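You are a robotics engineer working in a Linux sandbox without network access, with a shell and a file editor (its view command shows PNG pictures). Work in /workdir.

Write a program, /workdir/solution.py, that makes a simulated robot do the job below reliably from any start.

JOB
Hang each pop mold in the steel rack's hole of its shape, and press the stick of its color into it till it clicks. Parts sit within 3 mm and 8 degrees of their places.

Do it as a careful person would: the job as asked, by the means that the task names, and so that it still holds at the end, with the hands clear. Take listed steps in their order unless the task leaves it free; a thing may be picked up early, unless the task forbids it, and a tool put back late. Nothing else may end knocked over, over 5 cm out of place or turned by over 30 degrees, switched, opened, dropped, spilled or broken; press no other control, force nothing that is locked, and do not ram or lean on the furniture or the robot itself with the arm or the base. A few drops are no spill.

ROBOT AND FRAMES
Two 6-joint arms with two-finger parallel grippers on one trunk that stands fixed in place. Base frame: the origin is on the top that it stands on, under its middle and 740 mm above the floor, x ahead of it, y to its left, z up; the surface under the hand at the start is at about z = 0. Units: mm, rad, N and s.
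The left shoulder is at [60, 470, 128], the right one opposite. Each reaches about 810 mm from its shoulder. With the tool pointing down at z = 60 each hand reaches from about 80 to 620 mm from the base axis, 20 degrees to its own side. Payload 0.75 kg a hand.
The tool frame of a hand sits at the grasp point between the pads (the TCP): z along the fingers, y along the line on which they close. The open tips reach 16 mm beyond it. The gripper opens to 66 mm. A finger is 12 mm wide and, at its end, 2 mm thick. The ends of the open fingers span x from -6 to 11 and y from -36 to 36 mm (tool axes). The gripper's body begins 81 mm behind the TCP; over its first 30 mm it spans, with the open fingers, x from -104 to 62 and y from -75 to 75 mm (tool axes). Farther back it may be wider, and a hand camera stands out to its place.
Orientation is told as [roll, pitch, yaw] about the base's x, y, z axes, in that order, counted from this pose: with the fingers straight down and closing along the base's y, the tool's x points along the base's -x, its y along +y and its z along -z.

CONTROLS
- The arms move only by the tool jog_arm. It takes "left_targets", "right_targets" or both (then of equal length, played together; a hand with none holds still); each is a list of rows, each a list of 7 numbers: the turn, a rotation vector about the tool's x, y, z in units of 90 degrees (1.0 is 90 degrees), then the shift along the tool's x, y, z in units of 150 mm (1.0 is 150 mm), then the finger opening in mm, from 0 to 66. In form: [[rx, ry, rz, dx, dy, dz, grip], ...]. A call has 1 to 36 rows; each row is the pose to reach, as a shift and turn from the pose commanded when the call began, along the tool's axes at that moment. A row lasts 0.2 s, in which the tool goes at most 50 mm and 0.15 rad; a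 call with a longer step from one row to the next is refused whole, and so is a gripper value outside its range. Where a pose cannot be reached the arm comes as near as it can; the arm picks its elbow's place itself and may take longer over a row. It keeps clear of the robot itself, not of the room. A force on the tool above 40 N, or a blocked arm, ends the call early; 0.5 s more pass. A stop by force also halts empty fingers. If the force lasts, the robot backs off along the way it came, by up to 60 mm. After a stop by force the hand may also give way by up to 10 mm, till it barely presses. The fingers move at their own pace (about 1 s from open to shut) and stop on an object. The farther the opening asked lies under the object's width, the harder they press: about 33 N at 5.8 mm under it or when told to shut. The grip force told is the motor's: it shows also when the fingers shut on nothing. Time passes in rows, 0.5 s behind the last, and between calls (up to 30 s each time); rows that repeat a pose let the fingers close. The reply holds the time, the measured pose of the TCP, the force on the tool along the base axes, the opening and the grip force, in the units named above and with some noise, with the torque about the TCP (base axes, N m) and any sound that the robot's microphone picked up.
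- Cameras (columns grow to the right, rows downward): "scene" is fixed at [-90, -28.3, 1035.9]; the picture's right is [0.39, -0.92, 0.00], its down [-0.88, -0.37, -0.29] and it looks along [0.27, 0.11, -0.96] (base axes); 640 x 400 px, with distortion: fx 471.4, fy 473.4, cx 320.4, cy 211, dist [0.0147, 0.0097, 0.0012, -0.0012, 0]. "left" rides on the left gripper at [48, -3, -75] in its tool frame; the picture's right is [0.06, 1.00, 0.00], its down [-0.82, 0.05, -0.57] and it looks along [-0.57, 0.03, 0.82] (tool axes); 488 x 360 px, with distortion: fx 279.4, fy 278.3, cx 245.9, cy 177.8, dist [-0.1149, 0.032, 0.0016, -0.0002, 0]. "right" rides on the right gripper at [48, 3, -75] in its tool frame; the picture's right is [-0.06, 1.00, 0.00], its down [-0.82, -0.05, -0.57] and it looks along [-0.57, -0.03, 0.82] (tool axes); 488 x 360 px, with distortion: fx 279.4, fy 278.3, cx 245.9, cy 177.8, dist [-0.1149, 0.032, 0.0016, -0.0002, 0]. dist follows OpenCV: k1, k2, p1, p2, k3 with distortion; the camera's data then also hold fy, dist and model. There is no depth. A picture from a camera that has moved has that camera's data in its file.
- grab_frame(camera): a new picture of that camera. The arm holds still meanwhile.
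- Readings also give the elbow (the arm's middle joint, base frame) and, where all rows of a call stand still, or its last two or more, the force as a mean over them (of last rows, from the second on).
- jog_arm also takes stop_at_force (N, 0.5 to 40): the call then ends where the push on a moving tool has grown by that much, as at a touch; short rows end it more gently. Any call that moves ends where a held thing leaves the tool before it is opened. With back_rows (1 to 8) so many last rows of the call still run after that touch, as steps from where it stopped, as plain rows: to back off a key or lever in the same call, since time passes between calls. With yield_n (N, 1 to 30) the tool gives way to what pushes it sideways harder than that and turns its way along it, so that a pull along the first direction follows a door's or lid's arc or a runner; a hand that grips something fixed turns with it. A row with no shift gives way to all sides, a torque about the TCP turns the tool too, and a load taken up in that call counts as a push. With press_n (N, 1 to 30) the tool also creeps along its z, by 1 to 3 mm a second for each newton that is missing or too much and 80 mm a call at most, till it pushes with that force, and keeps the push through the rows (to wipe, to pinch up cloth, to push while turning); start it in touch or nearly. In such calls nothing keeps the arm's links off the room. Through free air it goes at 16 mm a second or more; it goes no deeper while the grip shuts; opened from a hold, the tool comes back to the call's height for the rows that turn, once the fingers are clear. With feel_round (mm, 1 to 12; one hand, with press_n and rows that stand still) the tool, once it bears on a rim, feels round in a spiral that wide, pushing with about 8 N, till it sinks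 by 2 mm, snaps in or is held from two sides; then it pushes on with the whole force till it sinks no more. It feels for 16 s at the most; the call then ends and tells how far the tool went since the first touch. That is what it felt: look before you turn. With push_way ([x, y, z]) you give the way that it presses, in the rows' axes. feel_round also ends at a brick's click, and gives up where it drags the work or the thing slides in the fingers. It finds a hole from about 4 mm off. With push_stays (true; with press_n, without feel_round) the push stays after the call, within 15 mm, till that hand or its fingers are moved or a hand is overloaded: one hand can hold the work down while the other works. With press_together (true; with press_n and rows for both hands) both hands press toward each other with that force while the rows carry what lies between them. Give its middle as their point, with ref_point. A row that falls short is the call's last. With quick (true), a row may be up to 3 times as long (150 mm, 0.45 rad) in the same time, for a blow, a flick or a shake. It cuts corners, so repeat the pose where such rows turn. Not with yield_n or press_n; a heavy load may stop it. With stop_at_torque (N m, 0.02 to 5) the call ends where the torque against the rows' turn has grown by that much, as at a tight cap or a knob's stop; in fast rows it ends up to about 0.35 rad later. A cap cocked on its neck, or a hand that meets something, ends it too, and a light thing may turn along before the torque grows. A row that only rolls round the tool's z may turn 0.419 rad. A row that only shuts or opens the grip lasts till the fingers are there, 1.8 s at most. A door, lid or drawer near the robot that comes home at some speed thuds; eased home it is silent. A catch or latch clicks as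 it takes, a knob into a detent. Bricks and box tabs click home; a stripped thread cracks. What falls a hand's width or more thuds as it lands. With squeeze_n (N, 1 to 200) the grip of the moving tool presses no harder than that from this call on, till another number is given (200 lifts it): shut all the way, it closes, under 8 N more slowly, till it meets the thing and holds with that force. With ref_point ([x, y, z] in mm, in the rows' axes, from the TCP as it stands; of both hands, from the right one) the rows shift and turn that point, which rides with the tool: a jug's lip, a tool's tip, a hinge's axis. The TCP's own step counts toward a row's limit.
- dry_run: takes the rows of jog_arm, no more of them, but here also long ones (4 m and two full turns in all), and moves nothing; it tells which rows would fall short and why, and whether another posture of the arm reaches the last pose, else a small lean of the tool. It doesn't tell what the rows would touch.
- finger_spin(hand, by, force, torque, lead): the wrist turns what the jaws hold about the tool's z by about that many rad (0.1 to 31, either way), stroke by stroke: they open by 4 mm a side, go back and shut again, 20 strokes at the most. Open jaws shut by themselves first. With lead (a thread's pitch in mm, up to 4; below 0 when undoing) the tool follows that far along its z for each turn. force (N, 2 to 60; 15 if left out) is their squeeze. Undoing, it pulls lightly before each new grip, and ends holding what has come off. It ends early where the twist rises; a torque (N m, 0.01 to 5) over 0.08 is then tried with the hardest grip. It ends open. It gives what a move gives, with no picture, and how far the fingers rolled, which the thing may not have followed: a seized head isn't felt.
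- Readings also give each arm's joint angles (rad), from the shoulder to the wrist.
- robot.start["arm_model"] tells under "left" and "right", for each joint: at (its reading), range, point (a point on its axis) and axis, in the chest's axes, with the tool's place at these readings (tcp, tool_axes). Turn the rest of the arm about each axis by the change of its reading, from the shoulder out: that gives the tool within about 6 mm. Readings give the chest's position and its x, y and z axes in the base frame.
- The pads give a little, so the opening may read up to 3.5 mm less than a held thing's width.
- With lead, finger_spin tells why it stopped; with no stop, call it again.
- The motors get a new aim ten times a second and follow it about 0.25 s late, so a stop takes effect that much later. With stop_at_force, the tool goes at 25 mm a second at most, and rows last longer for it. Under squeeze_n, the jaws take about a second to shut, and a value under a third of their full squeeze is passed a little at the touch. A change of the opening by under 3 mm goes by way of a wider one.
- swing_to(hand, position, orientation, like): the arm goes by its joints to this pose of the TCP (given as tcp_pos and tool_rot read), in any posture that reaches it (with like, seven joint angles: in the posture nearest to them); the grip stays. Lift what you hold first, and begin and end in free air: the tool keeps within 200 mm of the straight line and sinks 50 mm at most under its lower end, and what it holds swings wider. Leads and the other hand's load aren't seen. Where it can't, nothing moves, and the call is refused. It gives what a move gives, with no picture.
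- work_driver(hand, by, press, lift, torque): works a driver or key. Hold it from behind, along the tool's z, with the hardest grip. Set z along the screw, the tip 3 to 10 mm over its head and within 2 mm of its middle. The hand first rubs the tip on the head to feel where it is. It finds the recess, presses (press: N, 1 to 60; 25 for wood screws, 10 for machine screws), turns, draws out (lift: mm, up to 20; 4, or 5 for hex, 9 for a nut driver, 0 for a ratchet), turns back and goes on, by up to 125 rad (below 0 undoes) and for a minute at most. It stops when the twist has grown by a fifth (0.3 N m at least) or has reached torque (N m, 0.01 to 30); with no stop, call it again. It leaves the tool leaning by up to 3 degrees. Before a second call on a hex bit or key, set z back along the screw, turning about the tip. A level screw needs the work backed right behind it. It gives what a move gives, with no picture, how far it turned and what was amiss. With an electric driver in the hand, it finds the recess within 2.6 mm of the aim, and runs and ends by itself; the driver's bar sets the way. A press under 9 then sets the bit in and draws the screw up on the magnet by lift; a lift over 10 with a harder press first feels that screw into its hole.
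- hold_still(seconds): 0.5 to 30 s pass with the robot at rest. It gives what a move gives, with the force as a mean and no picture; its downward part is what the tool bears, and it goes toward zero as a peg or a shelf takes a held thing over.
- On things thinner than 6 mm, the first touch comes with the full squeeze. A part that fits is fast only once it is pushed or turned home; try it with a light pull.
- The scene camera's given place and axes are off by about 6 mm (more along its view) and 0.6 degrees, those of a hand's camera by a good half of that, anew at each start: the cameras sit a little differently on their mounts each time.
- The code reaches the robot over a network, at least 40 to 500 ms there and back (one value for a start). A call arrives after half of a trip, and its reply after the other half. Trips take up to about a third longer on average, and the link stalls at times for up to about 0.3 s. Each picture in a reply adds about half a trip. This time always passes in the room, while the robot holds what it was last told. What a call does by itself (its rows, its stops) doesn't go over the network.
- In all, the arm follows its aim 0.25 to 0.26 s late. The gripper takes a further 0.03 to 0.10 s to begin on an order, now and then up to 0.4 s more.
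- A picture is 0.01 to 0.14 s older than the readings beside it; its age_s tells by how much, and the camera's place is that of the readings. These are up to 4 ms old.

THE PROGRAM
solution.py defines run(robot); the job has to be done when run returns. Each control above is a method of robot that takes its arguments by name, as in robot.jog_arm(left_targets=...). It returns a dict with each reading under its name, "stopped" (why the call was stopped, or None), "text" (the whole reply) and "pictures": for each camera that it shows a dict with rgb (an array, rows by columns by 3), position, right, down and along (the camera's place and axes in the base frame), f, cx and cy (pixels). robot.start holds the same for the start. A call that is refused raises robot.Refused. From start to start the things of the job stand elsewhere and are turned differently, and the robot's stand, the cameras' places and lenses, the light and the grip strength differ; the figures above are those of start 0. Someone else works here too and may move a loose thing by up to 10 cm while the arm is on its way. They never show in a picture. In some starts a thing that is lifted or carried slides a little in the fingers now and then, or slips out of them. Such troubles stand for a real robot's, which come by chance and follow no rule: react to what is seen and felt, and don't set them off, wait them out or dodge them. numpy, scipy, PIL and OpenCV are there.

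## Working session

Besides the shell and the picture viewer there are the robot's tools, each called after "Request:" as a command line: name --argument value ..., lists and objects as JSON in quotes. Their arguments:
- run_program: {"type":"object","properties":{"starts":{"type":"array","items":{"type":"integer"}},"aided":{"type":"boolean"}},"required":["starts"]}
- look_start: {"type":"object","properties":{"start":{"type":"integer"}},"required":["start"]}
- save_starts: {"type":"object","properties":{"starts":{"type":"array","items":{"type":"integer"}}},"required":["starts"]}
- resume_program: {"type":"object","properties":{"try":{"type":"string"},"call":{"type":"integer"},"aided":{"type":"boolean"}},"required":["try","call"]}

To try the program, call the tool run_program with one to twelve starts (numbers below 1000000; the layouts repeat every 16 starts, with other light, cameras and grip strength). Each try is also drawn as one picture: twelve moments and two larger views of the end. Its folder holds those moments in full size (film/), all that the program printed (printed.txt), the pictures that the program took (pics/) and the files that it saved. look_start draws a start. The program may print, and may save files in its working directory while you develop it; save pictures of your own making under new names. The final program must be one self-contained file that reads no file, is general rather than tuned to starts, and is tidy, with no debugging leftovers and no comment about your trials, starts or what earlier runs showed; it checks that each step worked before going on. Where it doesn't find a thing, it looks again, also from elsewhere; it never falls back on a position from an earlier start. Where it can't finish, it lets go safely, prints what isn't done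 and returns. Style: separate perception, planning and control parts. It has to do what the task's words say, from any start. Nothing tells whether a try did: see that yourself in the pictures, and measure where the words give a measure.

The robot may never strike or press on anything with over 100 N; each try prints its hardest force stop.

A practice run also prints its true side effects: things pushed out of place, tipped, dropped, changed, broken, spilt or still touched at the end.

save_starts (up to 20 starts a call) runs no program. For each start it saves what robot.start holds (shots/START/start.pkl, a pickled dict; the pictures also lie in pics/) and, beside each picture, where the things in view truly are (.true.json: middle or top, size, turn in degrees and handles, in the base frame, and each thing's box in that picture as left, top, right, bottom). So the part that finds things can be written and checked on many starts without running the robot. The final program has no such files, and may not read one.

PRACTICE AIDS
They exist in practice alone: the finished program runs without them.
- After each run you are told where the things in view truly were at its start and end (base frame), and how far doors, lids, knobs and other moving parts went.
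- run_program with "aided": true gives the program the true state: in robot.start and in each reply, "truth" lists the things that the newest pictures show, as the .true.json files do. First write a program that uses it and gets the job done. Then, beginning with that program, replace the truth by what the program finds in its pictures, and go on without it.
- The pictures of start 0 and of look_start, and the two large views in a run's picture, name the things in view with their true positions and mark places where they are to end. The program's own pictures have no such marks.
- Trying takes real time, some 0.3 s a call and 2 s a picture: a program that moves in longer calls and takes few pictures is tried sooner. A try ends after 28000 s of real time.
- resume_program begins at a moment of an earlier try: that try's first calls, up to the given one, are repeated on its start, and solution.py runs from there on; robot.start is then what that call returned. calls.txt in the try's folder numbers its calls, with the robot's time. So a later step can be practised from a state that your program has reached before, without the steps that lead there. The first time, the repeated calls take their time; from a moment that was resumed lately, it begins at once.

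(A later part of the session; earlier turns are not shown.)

```bash
cd /workdir && wc -l src/*.py dev/*.py && cat src/a_geometry.py src/b_shapes.py
```

```text
  166 src/a_geometry.py
  115 src/b_shapes.py
  266 src/c_perception.py
   95 src/d_calibration.py
   64 dev/base.py
    6 dev/build.py
    9 dev/crop.py
   28 dev/e1.py
   21 dev/e2.py
   39 dev/e3.py
   15 dev/e4.py
   26 dev/e5.py
   36 dev/fing.py
   73 dev/fit0.py
   27 dev/fit1.py
   18 dev/fr1.py
   36 dev/kin1.py
   32 dev/off.py
  642 dev/sol.py
   20 dev/t_cal.py
   22 dev/vis0.py
 1756 total
"""Hang five pop molds in their rack and press each mold's stick home.

The program has five parts:
  geometry    rigid poses, the arms' kinematics, the shapes of the things
  perception  finds the things in pictures and calibrates the arms on the rack
  planning    chooses grasps, hand-overs, places and paths that touch nothing
  control     moves the soft arms along those paths
  job         the steps of the task, each one checked before the next

Units are mm and rad. A pose is a 4 x 4 matrix, in the base frame unless said otherwise.
"""
import itertools
from dataclasses import dataclass, field

import cv2
import numpy as np
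from scipy.optimize import least_squares
from scipy.spatial import ConvexHull
from scipy.spatial.transform import Rotation

HANDS = ("left", "right")
DEG = np.pi / 180


# =====================================================================================
# Geometry: poses
# =====================================================================================

def _turn_about(axis, angle):
    angle = np.asarray(angle, float)
    i, j = (axis + 1) % 3, (axis + 2) % 3
    out = np.zeros(angle.shape + (4, 4))
    out[..., axis, axis] = out[..., 3, 3] = 1
    out[..., i, i] = out[..., j, j] = np.cos(angle)
    out[..., j, i] = np.sin(angle)
    out[..., i, j] = -np.sin(angle)
    return out


def turn_x(angle):
    return _turn_about(0, angle)


def turn_y(angle):
    return _turn_about(1, angle)


def turn_z(angle):
    return _turn_about(2, angle)


def shift(x, y, z):
    x, y, z = np.broadcast_arrays(x, y, z)
    out = np.tile(np.eye(4), x.shape + (1, 1))
    out[..., :3, 3] = np.stack([x, y, z], -1)
    return out


def inverse(pose):
    return np.linalg.inv(pose)


def carry(pose, points):
    """Points (n x 3) given in a frame, as seen from outside it."""
    return points @ np.swapaxes(pose[..., :3, :3], -1, -2) + pose[..., None, :3, 3]


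def to_pose(step):
    """The pose of a six-vector: rotation vector, then shift."""
    out = np.eye(4)
    out[:3, :3] = cv2.Rodrigues(np.asarray(step[:3], float))[0]
    out[:3, 3] = step[3:]
    return out


def to_step(pose):
    return np.r_[Rotation.from_matrix(pose[:3, :3]).as_rotvec(), pose[:3, 3]]


def between(a, b, share):
    return a @ to_pose(share * to_step(inverse(a) @ b))


def apart(a, b):
    """Distance and angle between two poses."""
    step = to_step(inverse(a) @ b)
    return np.linalg.norm(step[3:]), np.linalg.norm(step[:3])


def moved(pose, offset):
    return shift(*offset) @ pose


def heading(vector):
    return np.arctan2(vector[1], vector[0])


def lean(pose):
    """Angle between a frame's z axis and the vertical."""
    return np.arccos(np.clip(pose[2, 2], -1, 1))


def unit(vectors):
    return vectors / np.maximum(np.linalg.norm(vectors, axis=-1, keepdims=True), 1e-9)


def other(hand):
    return HANDS[1 - HANDS.index(hand)]


DOWN = turn_y(np.pi)


# =====================================================================================
# Geometry: kinematics of one arm
# =====================================================================================

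class Kinematics:
    """A six-joint arm with a spherical wrist, built from the robot's own arm model."""

    JOINTS = [0, 1, 3, 4, 5, 6]

    def __init__(self, model, chest):
        points = np.array(model["point"], float)
        shoulder, elbow, wrist = points[1], points[3], points[5]
        self.shoulder = shoulder + chest
        self.upper = np.linalg.norm(elbow - shoulder)
        self.fore = np.linalg.norm(wrist - elbow)
        self.hand = np.linalg.norm(np.array(model["tcp"]) - wrist)
        self.sense = np.sign(model["axis"][0][2])
        self.side = np.sign(self.shoulder[1])
        swing = self.sense * model["at"][0]
        outward = (elbow - shoulder) @ [np.cos(swing), np.sin(swing), 0]
        self.crook = np.arctan2(outward, elbow[2] - shoulder[2]) - model["at"][1]
        self.low, self.high = np.array(model["range"], float)[self.JOINTS].T

    def links(self, q):
        """Frames of the upper arm, the forearm and the tool for joint angles (... x 6)."""
        q = np.asarray(q, float)
        upper = shift(*self.shoulder) @ turn_z(self.sense * q[..., 0]) @ turn_y(q[..., 1] + self.crook)
        fore = upper @ shift(0, 0, self.upper) @ turn_y(q[..., 2] - self.crook)
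        wrist = turn_z(self.sense * q[..., 3]) @ turn_y(q[..., 4]) @ turn_z(self.sense * q[..., 5])
        return upper, fore, fore @ shift(0, 0, self.fore) @ wrist @ shift(0, 0, self.hand)

    def tool(self, q):
        return self.links(q)[2]

    def solve(self, pose):
        """Joint angles for tool poses, elbow up and wrist unflipped; NaN where out of reach."""
        wrist = pose[..., :3, 3] - self.hand * pose[..., :3, 2] - self.shoulder
        swing = np.arctan2(wrist[..., 1], wrist[..., 0])
        cosine = ((wrist ** 2).sum(-1) - self.upper ** 2 - self.fore ** 2) / (2 * self.upper * self.fore)
        bend = np.arccos(np.where(np.abs(cosine) <= 1, cosine, np.nan))
        rise = (np.arctan2(np.hypot(wrist[..., 0], wrist[..., 1]), wrist[..., 2])
                - np.arctan2(self.fore * np.sin(bend), self.upper + self.fore * np.cos(bend)))
        rest = turn_y(-rise - bend) @ turn_z(-swing) @ pose
        return np.stack([self.sense * swing, rise - self.crook, bend + self.crook,
                         self.sense * np.arctan2(rest[..., 1, 2], rest[..., 0, 2]),
                         np.arccos(np.clip(rest[..., 2, 2], -1, 1)),
                         self.sense * np.arctan2(rest[..., 2, 1], -rest[..., 2, 0])], -1)

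    def leeway(self, q):
        """How far (rad) postures are from joint stops and singular postures; below 0: unusable."""
        low = np.maximum(self.low, [-1.9, -9, self.crook + 0.3, -2.2, 0.25, -9])
        high = np.minimum(self.high, [2.7, 9, 9, 2.2, 9, 9])
        return np.nan_to_num(np.minimum(q - low, high - q).min(-1), nan=-1.0)


# =====================================================================================
# Geometry: shapes of the things
# =====================================================================================

COLOURS = ("purple", "red", "orange", "green", "yellow")      # in the order of the leaflet
HUES = dict(purple=272, red=359, orange=24, green=125, yellow=46)

RACK_TOP, RACK_HALF, HOLE_PITCH = 72.0, (170.0, 40.0), 64.0
BLOCK_TOP, BLOCK_HALF = 52.0, (95.0, 58.0)

# A mold's origin is the middle of its rim, z up. A stick's origin is the middle of its cap's
# underside, z along the handle, x along the handle's width. The two origins meet when it is home.
DIM = dict(collar=25.0, mouth=22.0, collar_h=20.0, mold_h=82.0, ledge=17.0, floor=79.0,
           top_in=1.0, foot_in=4.0, cav_in=3.0, bottom_in=6.0,
           cap=27.0, cap_h=4.0, plug=21.0, plug_h=9.0, hw=13.0, ht=6.0, handle=46.0, bw=5.0, bt=1.5, blade=50.0, fil=1.0)


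def polygon(reaches):
    """The convex outline whose sides, at evenly spread directions, lie that far from the middle."""
    angles = np.arange(len(reaches)) * 2 * np.pi / len(reaches)
    normals = np.c_[np.cos(angles), np.sin(angles)]
    return np.array([np.linalg.solve(normals[[i - 1, i]], [reaches[i - 1], reaches[i]])
                     for i in range(len(reaches))])


def ellipse(a, b=None, corners=36):
    angles = np.arange(corners) * 2 * np.pi / corners
    return np.c_[a * np.cos(angles), (b or a) * np.sin(angles)]


def rectangle(a, b, bevel=0.0):
    if not bevel:
        return np.array([[a, -b], [a, b], [-a, b], [-a, -b]], float)
    corner = (a + b - bevel) / np.sqrt(2)
    return polygon([a, corner, b, corner] * 2)


def section(colour, inset=0.0):
    """Outline of a colour's hole in the rack, or of a cut through its mold that much smaller."""
    quarter = np.array([[0, 1], [-1, 0]])
    if colour == "purple":
        return polygon(np.array([19.8, 15.5] * 3) - inset) @ quarter
    if colour == "red":
        return ellipse(19.9 - inset, corners=24)
    if colour == "orange":
        return polygon(np.full(6, 19.4) - inset) @ quarter
    if colour == "green":
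        return ellipse(23.5 - inset, 15.3 - inset, corners=24)
    return polygon(np.array([17.6, 21.7] * 4) - inset)


SYMMETRY = dict(purple=3, red=24, orange=6, green=2, yellow=4)


def ring(outline, z):
    return np.c_[outline, np.full(len(outline), float(z))]


class Solid:
    """A convex body, given by its corners."""

    def __init__(self, *rings):
        self.corners = np.vstack(rings)
        self.planes = np.unique(np.round(ConvexHull(self.corners).equations, 5), axis=0)

    def blocks(self, eye, points, margin):
        """Which sight lines from the eye to the points pass through the body, grown by margin."""
        start = self.planes[:, :3] @ eye + self.planes[:, 3] - margin
        slope = (points - eye) @ self.planes[:, :3].T
        crossing = -start / np.where(np.abs(slope) < 1e-9, 1e-9, slope)
        enters = np.where(slope < 0, crossing, 0).max(1)
        leaves = np.where(slope >= 0, crossing, 1).min(1)
        return np.maximum(enters, 0) < np.minimum(leaves, 1)


def box(x, y, z):
    return Solid(np.array(list(itertools.product(x, y, z)), float))


def mold_solids(colour, d=DIM):
    collar = ellipse(d["collar"])
    rim = ellipse(d["collar"] - 0.5)
    return [Solid(ring(rim, 0), ring(collar, -0.5), ring(collar, -d["collar_h"] + 0.5), ring(rim, -d["collar_h"])),
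            Solid(ring(section(colour, d["top_in"]), -d["collar_h"]), ring(section(colour, d["foot_in"]), -d["mold_h"]))]


def stick_solids(d=DIM):
    cap, plug, f = ellipse(d["cap"]), ellipse(d["plug"]), d["fil"]
    rim = ellipse(d["cap"] - 0.5)
    handle, blade = rectangle(d["hw"], d["ht"], f), rectangle(d["bw"], d["bt"])
    return [Solid(ring(rim, 0), ring(cap, 0.5), ring(cap, d["cap_h"] - 0.5), ring(rim, d["cap_h"])),
            Solid(ring(plug, 0), ring(plug, -d["plug_h"] + 1), ring(ellipse(d["plug"] - 1), -d["plug_h"])),
            Solid(ring(handle, d["cap_h"]), ring(handle, d["handle"] - f), ring(rectangle(d["hw"] - f, d["ht"] - f), d["handle"])),
            Solid(ring(blade, -d["plug_h"]), ring(blade, -d["blade"]))]


def finger_solids(gap):
    """The two fingers in the tool's frame: for each, the tapering tip and the knuckle."""
    tip = np.array([[7.5, 0, 16.5], [7.5, 1.6, 16.5], [-2.3, 0, 16.5], [-2.3, 1.6, 16.5],
                    [21, 0, -50], [21, 31, -50], [-26, 7, -50], [-26, 31, -50]])
    knuckle = np.array(list(itertools.product((-28, 27), (3, 34), (-81, -40))), float)
    return [Solid((corners + [0, gap / 2, 0]) * [1, side, 1]) for side in (-1, 1) for corners in (tip, knuckle)]


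# The rack's and the block's origins are the middles of their top faces.
RACK_SOLIDS = [box((-170, 170), (-40, 40), (-3, 0)),
               box((-170, -158), (-40, 40), (-RACK_TOP, 0)), box((158, 170), (-40, 40), (-RACK_TOP, 0))]
BLOCK_SOLID = box((-95, 95), (-58, 58), (-BLOCK_TOP, 0))


def hole(colour):
    """A hole's frame in the rack's frame."""
    return shift(HOLE_PITCH * (COLOURS.index(colour) - 2), 0, 0)
```

```bash
cd /workdir && cat src/c_perception.py src/d_calibration.py
```

```text
# =====================================================================================
# Perception: one picture
# =====================================================================================

class View:
    """A picture, its lens, and the best known pose of its camera."""

    NEUTRAL, DARK = -1, -2

    def __init__(self, picture, pose=None):
        self.focal = np.array([picture["f"], picture.get("fy", picture["f"])], float)
        self.centre = np.array([picture["cx"], picture["cy"]], float)
        self.warp = np.array(picture.get("dist", np.zeros(5)), float)
        self.told = np.eye(4)
        self.told[:3] = np.array([picture[key] for key in ("right", "down", "along", "position")]).T
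        self.told[:3, :3] = Rotation.from_matrix(self.told[:3, :3]).as_matrix()
        self.pose = self.told if pose is None else pose
        self.screens = []        # (pose, solid, margin) of the robot's own parts in sight

        rgb = cv2.GaussianBlur(picture["rgb"].astype(np.float32), (0, 0), 0.6)
        self.size = np.array(rgb.shape[1::-1])
        high, low = rgb.max(2), rgb.min(2)
        pale = (high - low < 0.3 * high) & (high > 60) & (high < 250)
        white = np.percentile(rgb[pale], 70, axis=0) if pale.sum() > 500 else np.full(3, 170.0)
        tint = np.median(rgb[pale] / rgb[pale].mean(1, keepdims=True), axis=0) if pale.sum() > 500 else np.ones(3)
        self.rgb = (rgb / (tint * white.mean())).astype(np.float32)      # the table is about 1
        self.grey = np.log(self.rgb.mean(2) + 0.06)
        hue, saturation, value = cv2.split(cv2.cvtColor(self.rgb, cv2.COLOR_RGB2HSV))
        off = np.stack([np.abs((hue - HUES[colour] + 180) % 360 - 180) for colour in COLOURS])
        coloured = (saturation > 0.27) & (saturation * value > 0.07) & (off.min(0) < 35)
        self.labels = np.where(coloured, off.argmin(0), np.where(value < 0.5, self.DARK, self.NEUTRAL))

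    def mask(self, colour):
        return self.labels == COLOURS.index(colour)

    def pixels(self, local):
        """Pixels of points given in the camera's frame."""
        depth = np.maximum(local[..., 2], 1.0)
        x, y = np.clip(local[..., 0] / depth, -2.5, 2.5), np.clip(local[..., 1] / depth, -2.5, 2.5)
        k1, k2, p1, p2, k3 = self.warp
        r2 = x * x + y * y
        gain = 1 + r2 * (k1 + r2 * (k2 + r2 * k3))
        return np.stack([x * gain + 2 * p1 * x * y + p2 * (r2 + 2 * x * x),
                         y * gain + p1 * (r2 + 2 * y * y) + 2 * p2 * x * y], -1) * self.focal + self.centre

    def project(self, points, frame=np.eye(4)):
        return self.pixels(carry(inverse(self.pose) @ frame, points))

    def inside(self, pixels, border=2):
        return ((pixels >= border) & (pixels <= self.size - 1 - border)).all(-1)

    def at_height(self, pixel, z):
        """The point at that height which a pixel shows, or None above the horizon."""
        matrix = np.array([[self.focal[0], 0, self.centre[0]], [0, self.focal[1], self.centre[1]], [0, 0, 1]])
        flat = cv2.undistortPoints(np.array([[pixel]], float), matrix, self.warp)[0, 0]
        ray = self.pose[:3, :3] @ np.r_[flat, 1]
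        return self.pose[:3, 3] + ray * (z - self.pose[2, 3]) / ray[2] if ray[2] < -0.1 else None

    def unscreened(self, points, frame, screens=()):
        """Which points of a frame are in the picture and behind none of the screening solids."""
        world = carry(frame, points)
        local = carry(inverse(self.pose), world)
        free = (local[:, 2] > 20) & self.inside(self.pixels(local), 3)
        for pose, solid, margin in [*self.screens, *screens]:
            back = inverse(pose)
            free &= ~solid.blocks((back @ self.pose)[:3, 3], carry(back, world), margin)
        return free

    def paint(self, canvas, pose, solids, origin=(0, 0), scale=1.0):
        """Fill the silhouettes of convex solids."""
        for solid in solids:
            pixels = (self.project(solid.corners, pose) - origin + 0.5) * scale - 0.5
            hull = cv2.convexHull(np.round(np.clip(pixels, -2000, 2000) * 16).astype(np.int32))
            cv2.fillConvexPoly(canvas, hull, 1, cv2.LINE_8, 4)
        return canvas


def sample(image, pixels):
    pixels = pixels.astype(np.float32)
    return cv2.remap(image, pixels[..., 0], pixels[..., 1], cv2.INTER_LINEAR, borderMode=cv2.BORDER_REPLICATE)


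# =====================================================================================
# Perception: fitting a model's edges to a picture
# =====================================================================================

@dataclass
class Edges:
    """Points on a model's edges. An outline has the thing's colour to one side only."""
    points: np.ndarray
    tangents: np.ndarray
    outline: np.ndarray

    @classmethod
    def along(cls, corners, spacing, outline=False):
        """Evenly spread points along a closed line, kept clear of its corners."""
        sides = np.roll(corners, -1, 0) - corners
        lengths = np.linalg.norm(sides, axis=1)
        counts = np.maximum(np.round(lengths / spacing), lengths > 0.3 * spacing).astype(int)
        side = np.repeat(np.arange(len(corners)), counts)
        share = (np.concatenate([np.arange(count) for count in counts]) + 0.75) / (counts[side] + 0.5)
        return cls(corners[side] + sides[side] * share[:, None], unit(sides[side]), np.full(len(side), outline))

    @classmethod
    def join(cls, groups):
        return cls(*(np.concatenate([getattr(group, key) for group in groups])
                     for key in ("points", "tangents", "outline")))

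    def __getitem__(self, chosen):
        return Edges(self.points[chosen], self.tangents[chosen], self.outline[chosen])

    def __len__(self):
        return len(self.points)

    def in_picture(self, view, pose):
        """Their pixels and their normals in the picture."""
        pixels = view.project(self.points, pose)
        along = unit(view.project(self.points + 0.3 * self.tangents, pose) - pixels)
        return pixels, np.stack([along[..., 1], -along[..., 0]], -1)


@dataclass
class Fit:
    pose: np.ndarray
    support: float = 0.0         # how many edge points the picture confirms
    count: int = 0               # how many should be in sight
    information: np.ndarray = field(default_factory=lambda: np.zeros((6, 6)))

    @property
    def quality(self):
        return self.support / max(self.count, 1)


def nearest_edges(view, edges, pose, reach, mask):
    """For each edge point: the edge that the picture has near it, its normal and a weight."""
    pixels, normals = edges.in_picture(view, pose)
    steps = np.arange(-reach - 2, reach + 2.01, 0.5)
    line = pixels[:, None] + steps[:, None] * normals[:, None]
    beside = 1.1 * np.stack([-normals[:, 1], normals[:, 0]], -1)[:, None]
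    profile = sum(sample(view.rgb, line + k * beside) for k in (-1, 0, 1)) / 3
    slope = np.linalg.norm(profile[:, 2:] - profile[:, :-2], axis=2) / np.sqrt(3)
    level = profile.mean(2)[:, 1:-1] + 0.06
    steps = steps[4:-4]
    before, here, after = slope[:, 2:-4], slope[:, 3:-3], slope[:, 4:-2]
    contrast = here / level[:, 3:-3]
    strength = contrast / (contrast + 0.02) * (contrast > 0.006) * ((here >= before) & (here > after))
    if mask is not None:
        own = sample(mask, line)
        leaves = np.clip(1.5 * (own[:, :-8] - own[:, 8:]), 0, 1) * contrast / (contrast + 0.06)
        strength = strength * np.where(edges.outline[:, None], leaves, np.minimum(own[:, :-8], own[:, 8:]))
    best = (strength * np.exp(-0.5 * (steps / reach) ** 2)).argmax(1)
    chosen = np.arange(len(best)), best
    bend = np.minimum(before[chosen] - 2 * here[chosen] + after[chosen], -1e-9)
    offset = steps[best] + np.clip(0.25 * (before[chosen] - after[chosen]) / bend, -0.5, 0.5)
    return pixels + offset[:, None] * normals, normals, strength[chosen]


def fit_edges(view, model, pose, prior, reaches, mask=None):
    """Move a pose till the model's edges lie on the picture's.

    model(pose) gives the edges in sight; prior(pose) gives misfits in standard deviations.
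    """
    nudges = [to_pose(step) for step in np.diag([1e-4] * 3 + [1e-2] * 3)]
    sizes = np.array([1e-4] * 3 + [1e-2] * 3)
    fit = Fit(pose)
    for reach in reaches:
        edges = model(pose)
        if len(edges) < 8:
            return Fit(pose)
        found, normals, weights = nearest_edges(view, edges, pose, reach, mask)

        def misfit(trial):
            return np.r_[((view.project(edges.points, trial) - found) * normals).sum(1), prior(trial)]

        count = len(edges)
        for tolerance in (0.5 * reach, 0.3 * reach, 0.25 * reach):
            error = misfit(pose)
            slopes = (np.array([misfit(pose @ nudge) for nudge in nudges]) - error).T / sizes
            trust = np.ones(len(error))
            trust[:count] = weights / (1 + (error[:count] / tolerance) ** 2) / (0.45 * reach) ** 2
            normal = slopes.T @ (slopes * trust[:, None]) + np.diag([1.0] * 3 + [1e-4] * 3)
            pose = pose @ to_pose(-np.linalg.solve(normal, slopes.T @ (trust * error)))
        support = (np.minimum(1.5 * weights, 1) * np.exp(-0.5 * (misfit(pose)[:count] / 0.8) ** 2)).sum()
        fit = Fit(pose, support, count, slopes[:count].T @ (slopes[:count] * trust[:count, None]))
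    return fit


def near(reference, turn, offset):
    """A prior: the pose is the reference, give or take so much about and along its axes."""
    back, spread = inverse(reference), np.r_[np.broadcast_to(turn, 3), np.broadcast_to(offset, 3)]
    return lambda pose: to_step(back @ pose) / spread


def level_at(z, give, slant=0.0, tilt=DEG):
    """A prior: the origin is at that height and z leans by that much, anywhere and any way round."""
    def misfit(pose):
        leaning = [lean(pose) - slant] if slant > 0.2 else pose[:2, 2]
        return np.r_[(pose[2, 3] - z) / give, np.array(leaning) / tilt]
    return misfit


def direction_field(view, blur):
    """Per pixel, the doubled direction of the picture's edges: long where there is one, however faint."""
    gx, gy = cv2.Sobel(view.grey, -1, 1, 0) / 8, cv2.Sobel(view.grey, -1, 0, 1) / 8
    doubled = np.dstack([gx * gx - gy * gy, 2 * gx * gy]) / (gx * gx + gy * gy + 0.01 ** 2)[..., None]
    return cv2.GaussianBlur(doubled.astype(np.float32), (0, 0), blur)


def search_level(view, edges, z, middle, span, headings, scales=(1.0,), keep=6):
    """Best poses of a flat, level model at height z within span of a middle, by its edges alone."""
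    cell = max(1.5, np.linalg.norm(np.r_[middle, z] - view.pose[:3, 3]) / view.focal[0])
    half = int(np.linalg.norm(edges.points, axis=1).max() * max(scales) / cell) + 3
    xs, ys = (m + cell * np.arange(-int(s / cell) - half, int(s / cell) + half + 1) for m, s in zip(middle, span))
    grid = np.stack(np.broadcast_arrays(xs[None], ys[:, None], float(z)), -1)
    seen = view.unscreened(grid.reshape(-1, 3), np.eye(4)).reshape(grid.shape[:2])
    flat = sample(view.grey, view.project(grid))
    gx, gy = cv2.Sobel(flat, -1, 1, 0) / 8, cv2.Sobel(flat, -1, 0, 1) / 8
    doubled = np.dstack([gx * gx - gy * gy, 2 * gx * gy]) * (seen / (gx * gx + gy * gy + 0.01 ** 2))[..., None]
    doubled = cv2.GaussianBlur(doubled.astype(np.float32), (0, 0), 1.0)
    rows, columns = doubled.shape[0] - 2 * half, doubled.shape[1] - 2 * half
    found = []
    for angle, scale in itertools.product(headings, scales):
        cells = np.round(carry(turn_z(angle), edges.points)[:, :2] * scale / cell).astype(int) + half
        across = 2 * (np.arctan2(edges.tangents[:, 1], edges.tangents[:, 0]) + angle) + np.pi
        score = np.zeros((rows, columns), np.float32)
        for (i, j), way in zip(cells, np.c_[np.cos(across), np.sin(across)].astype(np.float32)):
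            window = doubled[j:j + rows, i:i + columns]
            score += window[..., 0] * way[0] + window[..., 1] * way[1]
        for _ in range(2):
            j, i = np.unravel_index(score.argmax(), score.shape)
            spot = np.array([xs[i + half], ys[j + half], z])
            spot = view.pose[:3, 3] + (spot - view.pose[:3, 3]) / scale
            found.append((score[j, i], shift(*spot) @ turn_z(angle)))
            score[max(j - 8, 0):j + 9, max(i - 8, 0):i + 9] = -np.inf
    best = []
    for _, pose in sorted(found, key=lambda entry: -entry[0]):
        if len(best) < keep and all(gap > 15 or angle > 8 * DEG for gap, angle in (apart(pose, b) for b in best)):
            best.append(pose)
    return best


RACK_EDGES = Edges.join([Edges.along(carry(hole(colour), ring(section(colour), 0)), 4.0) for colour in COLOURS]
                        + [Edges.along(ring(rectangle(*RACK_HALF), 0), 8.0)])

FINGER_LINES = np.array([[[12.8, 13.3, -10], [7.5, 1.6, 16.5]], [[7.5, 0.15, 16.5], [-2.3, 0.15, 16.5]],
                         [[-2.3, 0.15, 16.5], [-19.1, 4.7, -30]]])


def fit_rack(view, pose, prior, reaches, screens=()):
    def model(trial):
        return RACK_EDGES[view.unscreened(RACK_EDGES.points, trial, screens)]
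    return fit_edges(view, model, pose, prior, reaches)


def fit_fingers(view, tool, gap):
    """The tool's pose as the hand's own camera sees it, from the outline of the open fingers."""
    points, tangents = [], []
    for side, (line, count) in itertools.product((-1, 1), zip(FINGER_LINES, (14, 5, 20))):
        start, end = (line + [0, gap / 2, 0]) * [1, side, 1]
        points.append(start + (end - start) * (np.arange(count)[:, None] + 1) / (count + 1))
        tangents.append(np.tile(unit(end - start) * -side, (count, 1)))
    edges = Edges(np.vstack(points), np.vstack(tangents), np.ones(2 * 39, bool))
    dark = (view.labels == View.DARK).astype(np.float32)
    return fit_edges(view, lambda _: edges, tool, near(tool, 0.5 * DEG, 5.0), (30, 20, 10, 5, 3, 2), dark)


# =====================================================================================
# Perception: calibrating the arms on the rack
# =====================================================================================

class Calibration:
    """What the motors' readings miss: each joint's zero and each hand camera's seat.

    Both are solved from sightings of the rack and of the fingers, together with the rack's pose.
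    """

    SPREAD = np.r_[np.array([1.5, 1, 1, 3, 2, 2]) * DEG, [0.3 * DEG] * 3, 2, 2, 4, 1, 1, 1]
    JITTER = np.diag(np.r_[np.array([0.45, 0.15, 0.1]) * DEG, 0.25, 0.25, 0.5] ** 2)

    def __init__(self, arms, seats):
        self.arms, self.seats = arms, seats
        self.errors = {hand: np.zeros(len(self.SPREAD)) for hand in HANDS}
        self.finger_sightings, self.rack_sightings, self.racks = [], [], []

    def _true(self, hand, q, read, errors):
        arm = self.arms[hand]
        plain, bent = arm.tool(np.array([q, q + errors[:6]]))
        return shift(*errors[12:]) @ bent @ inverse(plain) @ read

    def tool(self, hand, q, read):
        """The tool's true pose for a reading."""
        return self._true(hand, q, read, self.errors[hand])

    def seat(self, hand):
        """The camera's true pose in the tool's frame."""
        return self.seats[hand] @ to_pose(self.errors[hand][6:12])

    def links(self, hand, q):
        errors = self.errors[hand]
        return [shift(*errors[12:]) @ link for link in self.arms[hand].links(q + errors[:6])]

    def joints(self, hand, tool):
        """The joint readings at which the tool truly has these poses."""
        errors = self.errors[hand]
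        return self.arms[hand].solve(shift(*-errors[12:]) @ tool) - errors[:6]

    @property
    def rack(self):
        x, y, angle = self.racks[-1]
        return shift(x, y, RACK_TOP) @ turn_z(angle)

    def rack_stands_at(self, pose):
        """Begin a new account of the rack's pose: it was first found, or has been moved."""
        self.racks.append(np.array([pose[0, 3], pose[1, 3], heading(pose[:3, 0])]))

    @staticmethod
    def _whitener(information, jitter):
        spread = np.linalg.inv(information + np.diag([10.0] * 3 + [1e-3] * 3)) + jitter
        return np.linalg.inv(np.linalg.cholesky(spread))

    def add_fingers(self, hand, camera, fit):
        jitter = np.diag(np.r_[[0.15 * DEG] * 3, 0.4, 0.4, 0.8] ** 2)
        self.finger_sightings.append((hand, inverse(fit.pose) @ camera, self._whitener(fit.information, jitter)))

    def add_rack(self, hand, q, read, camera, fit):
        self.rack_sightings.append((hand, q, read, len(self.racks) - 1, inverse(fit.pose) @ camera,
                                    self._whitener(fit.information / 4, self.JITTER)))

    def count(self, hand):
        return sum(sighting[0] == hand for sighting in self.rack_sightings)

    def solve(self):
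        size = len(self.SPREAD)
        racks_before = np.concatenate(self.racks) if self.racks else np.zeros(0)
        rack_spread = np.tile([25, 25, 5 * DEG], len(self.racks))

        def soften(error):
            return error / (1 + error @ error / 25) ** 0.4

        def misfits(x):
            errors = dict(zip(HANDS, (x[:size], x[size:2 * size])))
            seats = {hand: self.seats[hand] @ to_pose(errors[hand][6:12]) for hand in HANDS}
            racks = [shift(a, b, RACK_TOP) @ turn_z(c) for a, b, c in x[2 * size:].reshape(-1, 3)]
            out = [errors[hand] / self.SPREAD for hand in HANDS] + [(x[2 * size:] - racks_before) / rack_spread]
            for hand, camera, whitener in self.finger_sightings:
                out.append(soften(whitener @ to_step(camera @ inverse(seats[hand]))))
            for hand, q, read, stand, camera, whitener in self.rack_sightings:
                expected = self._true(hand, q, read, errors[hand]) @ seats[hand]
                out.append(soften(whitener @ to_step(camera @ inverse(expected) @ racks[stand])))
            return np.concatenate(out)

        start = np.concatenate([self.errors[hand] for hand in HANDS] + [racks_before])
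        scale = np.r_[self.SPREAD, self.SPREAD, rack_spread]
        result = least_squares(lambda step: misfits(start + step * scale), np.zeros(len(start)), method="lm",
                               xtol=1e-4, ftol=1e-4, max_nfev=12 * len(start))
        x = start + result.x * scale
        self.errors = dict(zip(HANDS, (x[:size], x[size:2 * size])))
        self.racks = list(x[2 * size:].reshape(-1, 3))
        return result.fun
```

```bash
cd /workdir && cat dev/off.py dev/t_cal.py dev/base.py dev/build.py dev/crop.py; ls runs runs/007_start7 shots/0
```

```text
# offline helpers: calibrate a logged run with the program's own classes
import sys,pickle,time; sys.path.insert(0,'/workdir/dev')
from sol import *
from crop import grid
np.set_printoptions(precision=2,suppress=True,linewidth=200)
def readpose(r,h):
    a=r[h+'_tool_rot']; return shift(*r[h+'_tcp_pos'])@turn_z(a[2])@turn_y(a[1])@turn_x(a[0])@DOWN
def load(run):
    L=pickle.load(open(f'/workdir/runs/{run}/log.pkl','rb')); st=L[0][2]; out=[]; last=None; truth={}
    for n,k,r,c in L:
        if 'left_tcp_pos' in r: last=r
        for t in r.get('truth',[]): truth[t['name']]=t
        if n=='grab_frame': out.append(dict(h=k['camera'],p=r['pictures'][k['camera']],r=last))
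    return st,out,truth
def mkcal(st):
    arms={h:Kinematics(st['arm_model'][h],np.array(st['chest position'])) for h in HANDS}
    seats={h:inverse(readpose(st,h))@View(st['pictures'][h]).told for h in HANDS}
    for h in HANDS: seats[h][:3,3]=[48,-3*arms[h].side,-74.6]
    cal=Calibration(arms,seats)
    for h in HANDS:
        v=View(st['pictures'][h]); f=fit_fingers(v,v.pose@inverse(seats[h]),st[h+'_finger_gap']); cal.add_fingers(h,v.pose,f)
    cal.solve(); return cal
def mkview(cal,it):
    h=it['h']; v=View(it['p'])
    if h=='scene': return v
    v.q=np.array(it['r'][h+'_joint angles'])[Kinematics.JOINTS]; v.read=v.told@inverse(cal.seats[h])
    v.tool=cal.tool(h,v.q,v.read); v.pose=v.tool@cal.seat(h); v.screens=[(v.tool,s,1.5) for s in finger_solids(it['r'][h+'_finger_gap'])]
    return v
def show(v,s=1):
    im=np.clip(v.rgb[...,::-1]**0.8*190,0,255).astype(np.uint8); return cv2.resize(im,None,fx=s,fy=s,interpolation=cv2.INTER_CUBIC)
def dots(im,px,s=1,c=(0,0,255),r=1):
    for u in px: cv2.circle(im,tuple(np.round((u+.5)*s-.5).astype(int)),r,c,-1)
from off import *
for run in ['007_start7','007_start12','007_start9','004_start1']:
    st,its,truth=load(run); cal=mkcal(st); t0=time.time()
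    v=View([i for i in its if i['h']=='scene'][0]['p'])
    fits=[fit_rack(v,c@turn_z(a),level_at(RACK_TOP,8),(3,2,1.5)) for c in search_level(v,RACK_EDGES[::2],RACK_TOP,(260,40),(220,320),np.arange(0,180,2)*DEG) for a in(0,np.pi)]
    f=max(fits,key=lambda f:f.support); tr=truth['steel mold rack']
    print(run,'scene',f.pose[:3,3],heading(f.pose[:3,0])/DEG,np.array([g.support for g in fits]),f.count,tr['centre'],tr['yaw'],time.time()-t0)
    cal.rack_stands_at(f.pose)
    for h in HANDS:
        for k,it in enumerate([i for i in its if i['h']==h][:7]):
            t0=time.time(); v=mkview(cal,it); R=cal.rack; a=heading(R[:3,0])
            if k<2: cs=search_level(v,RACK_EDGES[::2],RACK_TOP,R[:2,3],(60,60),a+np.r_[np.arange(-9,10,3),180+np.arange(-9,10,3)]*DEG,(0.95,1,1.05))
            else: cs=[R]
            fits=[fit_rack(v,c,near(c,4*DEG,15),(8,6,4,3,2,2)) for c in cs]; f=max(fits,key=lambda f:f.support)
            s=to_step(inverse(R)@f.pose); t1=time.time()
            cal.add_rack(h,v.q,v.read,v.pose,f); e=cal.solve()
            if run=='007_start9' or k in(0,6): print('  ',h,np.array([g.support for g in fits]).round(),f.count,'innov',s[:3]/DEG,s[3:],'res',np.sqrt((e[-6:]**2).mean()).round(1),round(t1-t0,1),round(time.time()-t1,1))
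    print('  rack',cal.racks[-1]/[1,1,DEG]); 
    for h in HANDS: print('  ',cal.errors[h]/np.r_[[DEG]*9,[1]*6])
    pickle.dump(cal,open(f'/workdir/dev/cal_{run}.pkl','wb'))
import numpy as np, pickle, time
from scipy.spatial.transform import Rotation as Rot
R0=np.diag([-1.,1,-1])
def rz(a): c,s=np.cos(a),np.sin(a); return np.array([[c,-s,0],[s,c,0],[0,0,1]])
def ry(a): c,s=np.cos(a),np.sin(a); return np.array([[c,0,s],[0,1,0],[-s,0,c]])
def rx(a): c,s=np.cos(a),np.sin(a); return np.array([[1,0,0],[0,c,-s],[0,s,c]])
def pose(R,p):
    T=np.eye(4);T[:3,:3]=R;T[:3,3]=p;return T
def inv(T): return pose(T[:3,:3].T,-T[:3,:3].T@T[:3,3])
def rv(R): return Rot.from_matrix(R).as_rotvec()
def ex(v): return Rot.from_rotvec(v).as_matrix()
def tool(r,h):
    a=r[h+'_tool_rot']; return pose(rz(a[2])@ry(a[1])@rx(a[0])@R0,r[h+'_tcp_pos'])
def down(x,y,z,yaw=0,pitch=0,roll=0): return pose(rz(np.radians(yaw))@ry(np.radians(pitch))@rx(np.radians(roll))@R0,[x,y,z])
class Bot:
    def __init__(s,robot):
        s.r=robot; s.last=robot.start; s.cmd={h:tool(robot.start,h) for h in('left','right')}
        s.grip={'left':66,'right':66}; s.log=[('start',{},robot.start,None)]
    def call(s,name,**k):
        r=getattr(s.r,name)(**k); s.log.append((name,k,r,{h:c.copy() for h,c in s.cmd.items()}))
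        if 'left_tcp_pos' in r: s.last=r
        return r
    def move(s,h,T,grip=None,step=30,rstep=0.12,hold=1,**k):
        if grip is not None: s.grip[h]=grip
        while True:
            D=inv(s.cmd[h])@T; w=rv(D[:3,:3]); t=D[:3,3]
            n=max(1,int(np.ceil(max(np.linalg.norm(t)/step,np.linalg.norm(w)/rstep))))
            m=min(n,36-hold)
            rows=[[*(w*i/n/(np.pi/2)),*(t*i/n/150),s.grip[h]] for i in range(1,m+1)]
            rows+= [rows[-1]]*hold
            s.cmd[h]=s.cmd[h]@pose(ex(w*m/n),t*m/n)
            r=s.call('jog_arm',**{h+'_targets':[[float(x) for x in q] for q in rows]},**k)
            if m==n or r['stopped']: break
        M=tool(r,h)
        say(h,'t',r['time'],'cmd',np.round(T[:3,3],1),'err',np.round(M[:3,3]-T[:3,3],1),np.round(np.degrees(rv(M[:3,:3]@T[:3,:3].T)),1),'F',r[h+'_contact_force'],'gap',r[h+'_finger_gap'],r[h+'_grasp_force'],r['stopped'],list(r.get('pictures',{})))
        return r
    def pic(s,c): return s.call('grab_frame',camera=c)
    def save(s): pickle.dump(s.log,open('log.pkl','wb'))
L1,L2,L3,A0=305.94,300.0,200.0,np.arctan2(60,300)
SH={'left':np.array([60,470,128.]),'right':np.array([60,-470,128.])}; SG={'left':-1,'right':1}
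LO=np.array([-3.054,-1.815,0.035,-3.054,-1.8326,-3.054]); HI=np.array([3.054,1.2217,3.1067,3.054,2.199,3.054])
def joints(r,h): return np.array(r[h+'_joint angles'])[[0,1,3,4,5,6]]
def fk(h,q):
    s=SG[h]; A=rz(s*q[0]); e=SH[h]+A@ry(q[1]+A0)@[0,0,L1]; B=A@ry(q[1]+q[2]); w=e+B@[0,0,L2]
    R=B@rz(s*q[3])@ry(q[4])@rz(s*q[5]); return pose(R,w+R@[0,0,L3])
def ik(h,T,flip=False):
    s=SG[h]; w=T[:3,3]-L3*T[:3,2]-SH[h]; psi=np.arctan2(w[1],w[0]); r=np.hypot(w[0],w[1]); d=np.linalg.norm(w)
    c=(d*d-L1*L1-L2*L2)/(2*L1*L2)
    if abs(c)>1: return None
    e=np.arccos(c); a=np.arctan2(r,w[2])-np.arctan2(L2*np.sin(e),L1+L2*c)
    M=(rz(psi)@ry(a+e)).T@T[:3,:3]; k=-1 if flip else 1
    q=np.array([s*psi,a-A0,e+A0,s*np.arctan2(k*M[1,2],k*M[0,2]),k*np.arccos(np.clip(M[2,2],-1,1)),s*np.arctan2(k*M[2,1],-k*M[2,0])])
    return q if (q>LO).all() and (q<HI).all() else None
def campose(p): return pose(np.array([p['right'],p['down'],p['along']]).T,p['position'])
def pathok(h,A,B,m=0.08):
    D=inv(A)@B; w=rv(D[:3,:3]); q0=None
    for t in np.linspace(0,1,20):
        q=ik(h,A@pose(ex(w*t),D[:3,3]*t))
        if q is None or (q<LO+m).any() or (q>HI-m).any() or q[2]<0.5: return False
        if q0 is not None and abs(q-q0).max()>0.6: return False
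        q0=q
    return True
def say(*a):
    with open('say.txt','a') as f: print(*a,file=f)
import glob,sys
txt=''.join(open(f).read() for f in sorted(glob.glob('/workdir/src/*.py')))
open('/workdir/dev/sol.py','w').write(txt)
if len(sys.argv)>1:
    extra='' if sys.argv[1]=='final' else ''.join(open('/workdir/dev/'+a).read() for a in sys.argv[1:])
    open('/workdir/solution.py','w').write(txt+extra)
import cv2,numpy as np,sys
def crop(f,x,y,w,h,s,gamma=1.0):
    im=cv2.imread(f); im=cv2.copyMakeBorder(im,200,200,200,200,cv2.BORDER_CONSTANT)[y+200:y+h+200,x+200:x+w+200]
    im=(255*(im/255.)**gamma).astype(np.uint8)
    return cv2.resize(im,None,fx=s,fy=s,interpolation=cv2.INTER_CUBIC)
def grid(ims,n):
    ims=list(ims)
    while len(ims)%n: ims.append(ims[0]*0)
    return np.vstack([np.hstack(ims[n*r:n*r+n]) for r in range(len(ims)//n)])
runs:
002_start12
003_start0
004_start1
004_start11
004_start2
005_start1
006_start3
007_start12
007_start7
007_start9

runs/007_start7:
calls.txt
film
film.png
log.pkl
pics
printed.txt
say.txt
solution.py

shots/0:
pics
start.pkl
```

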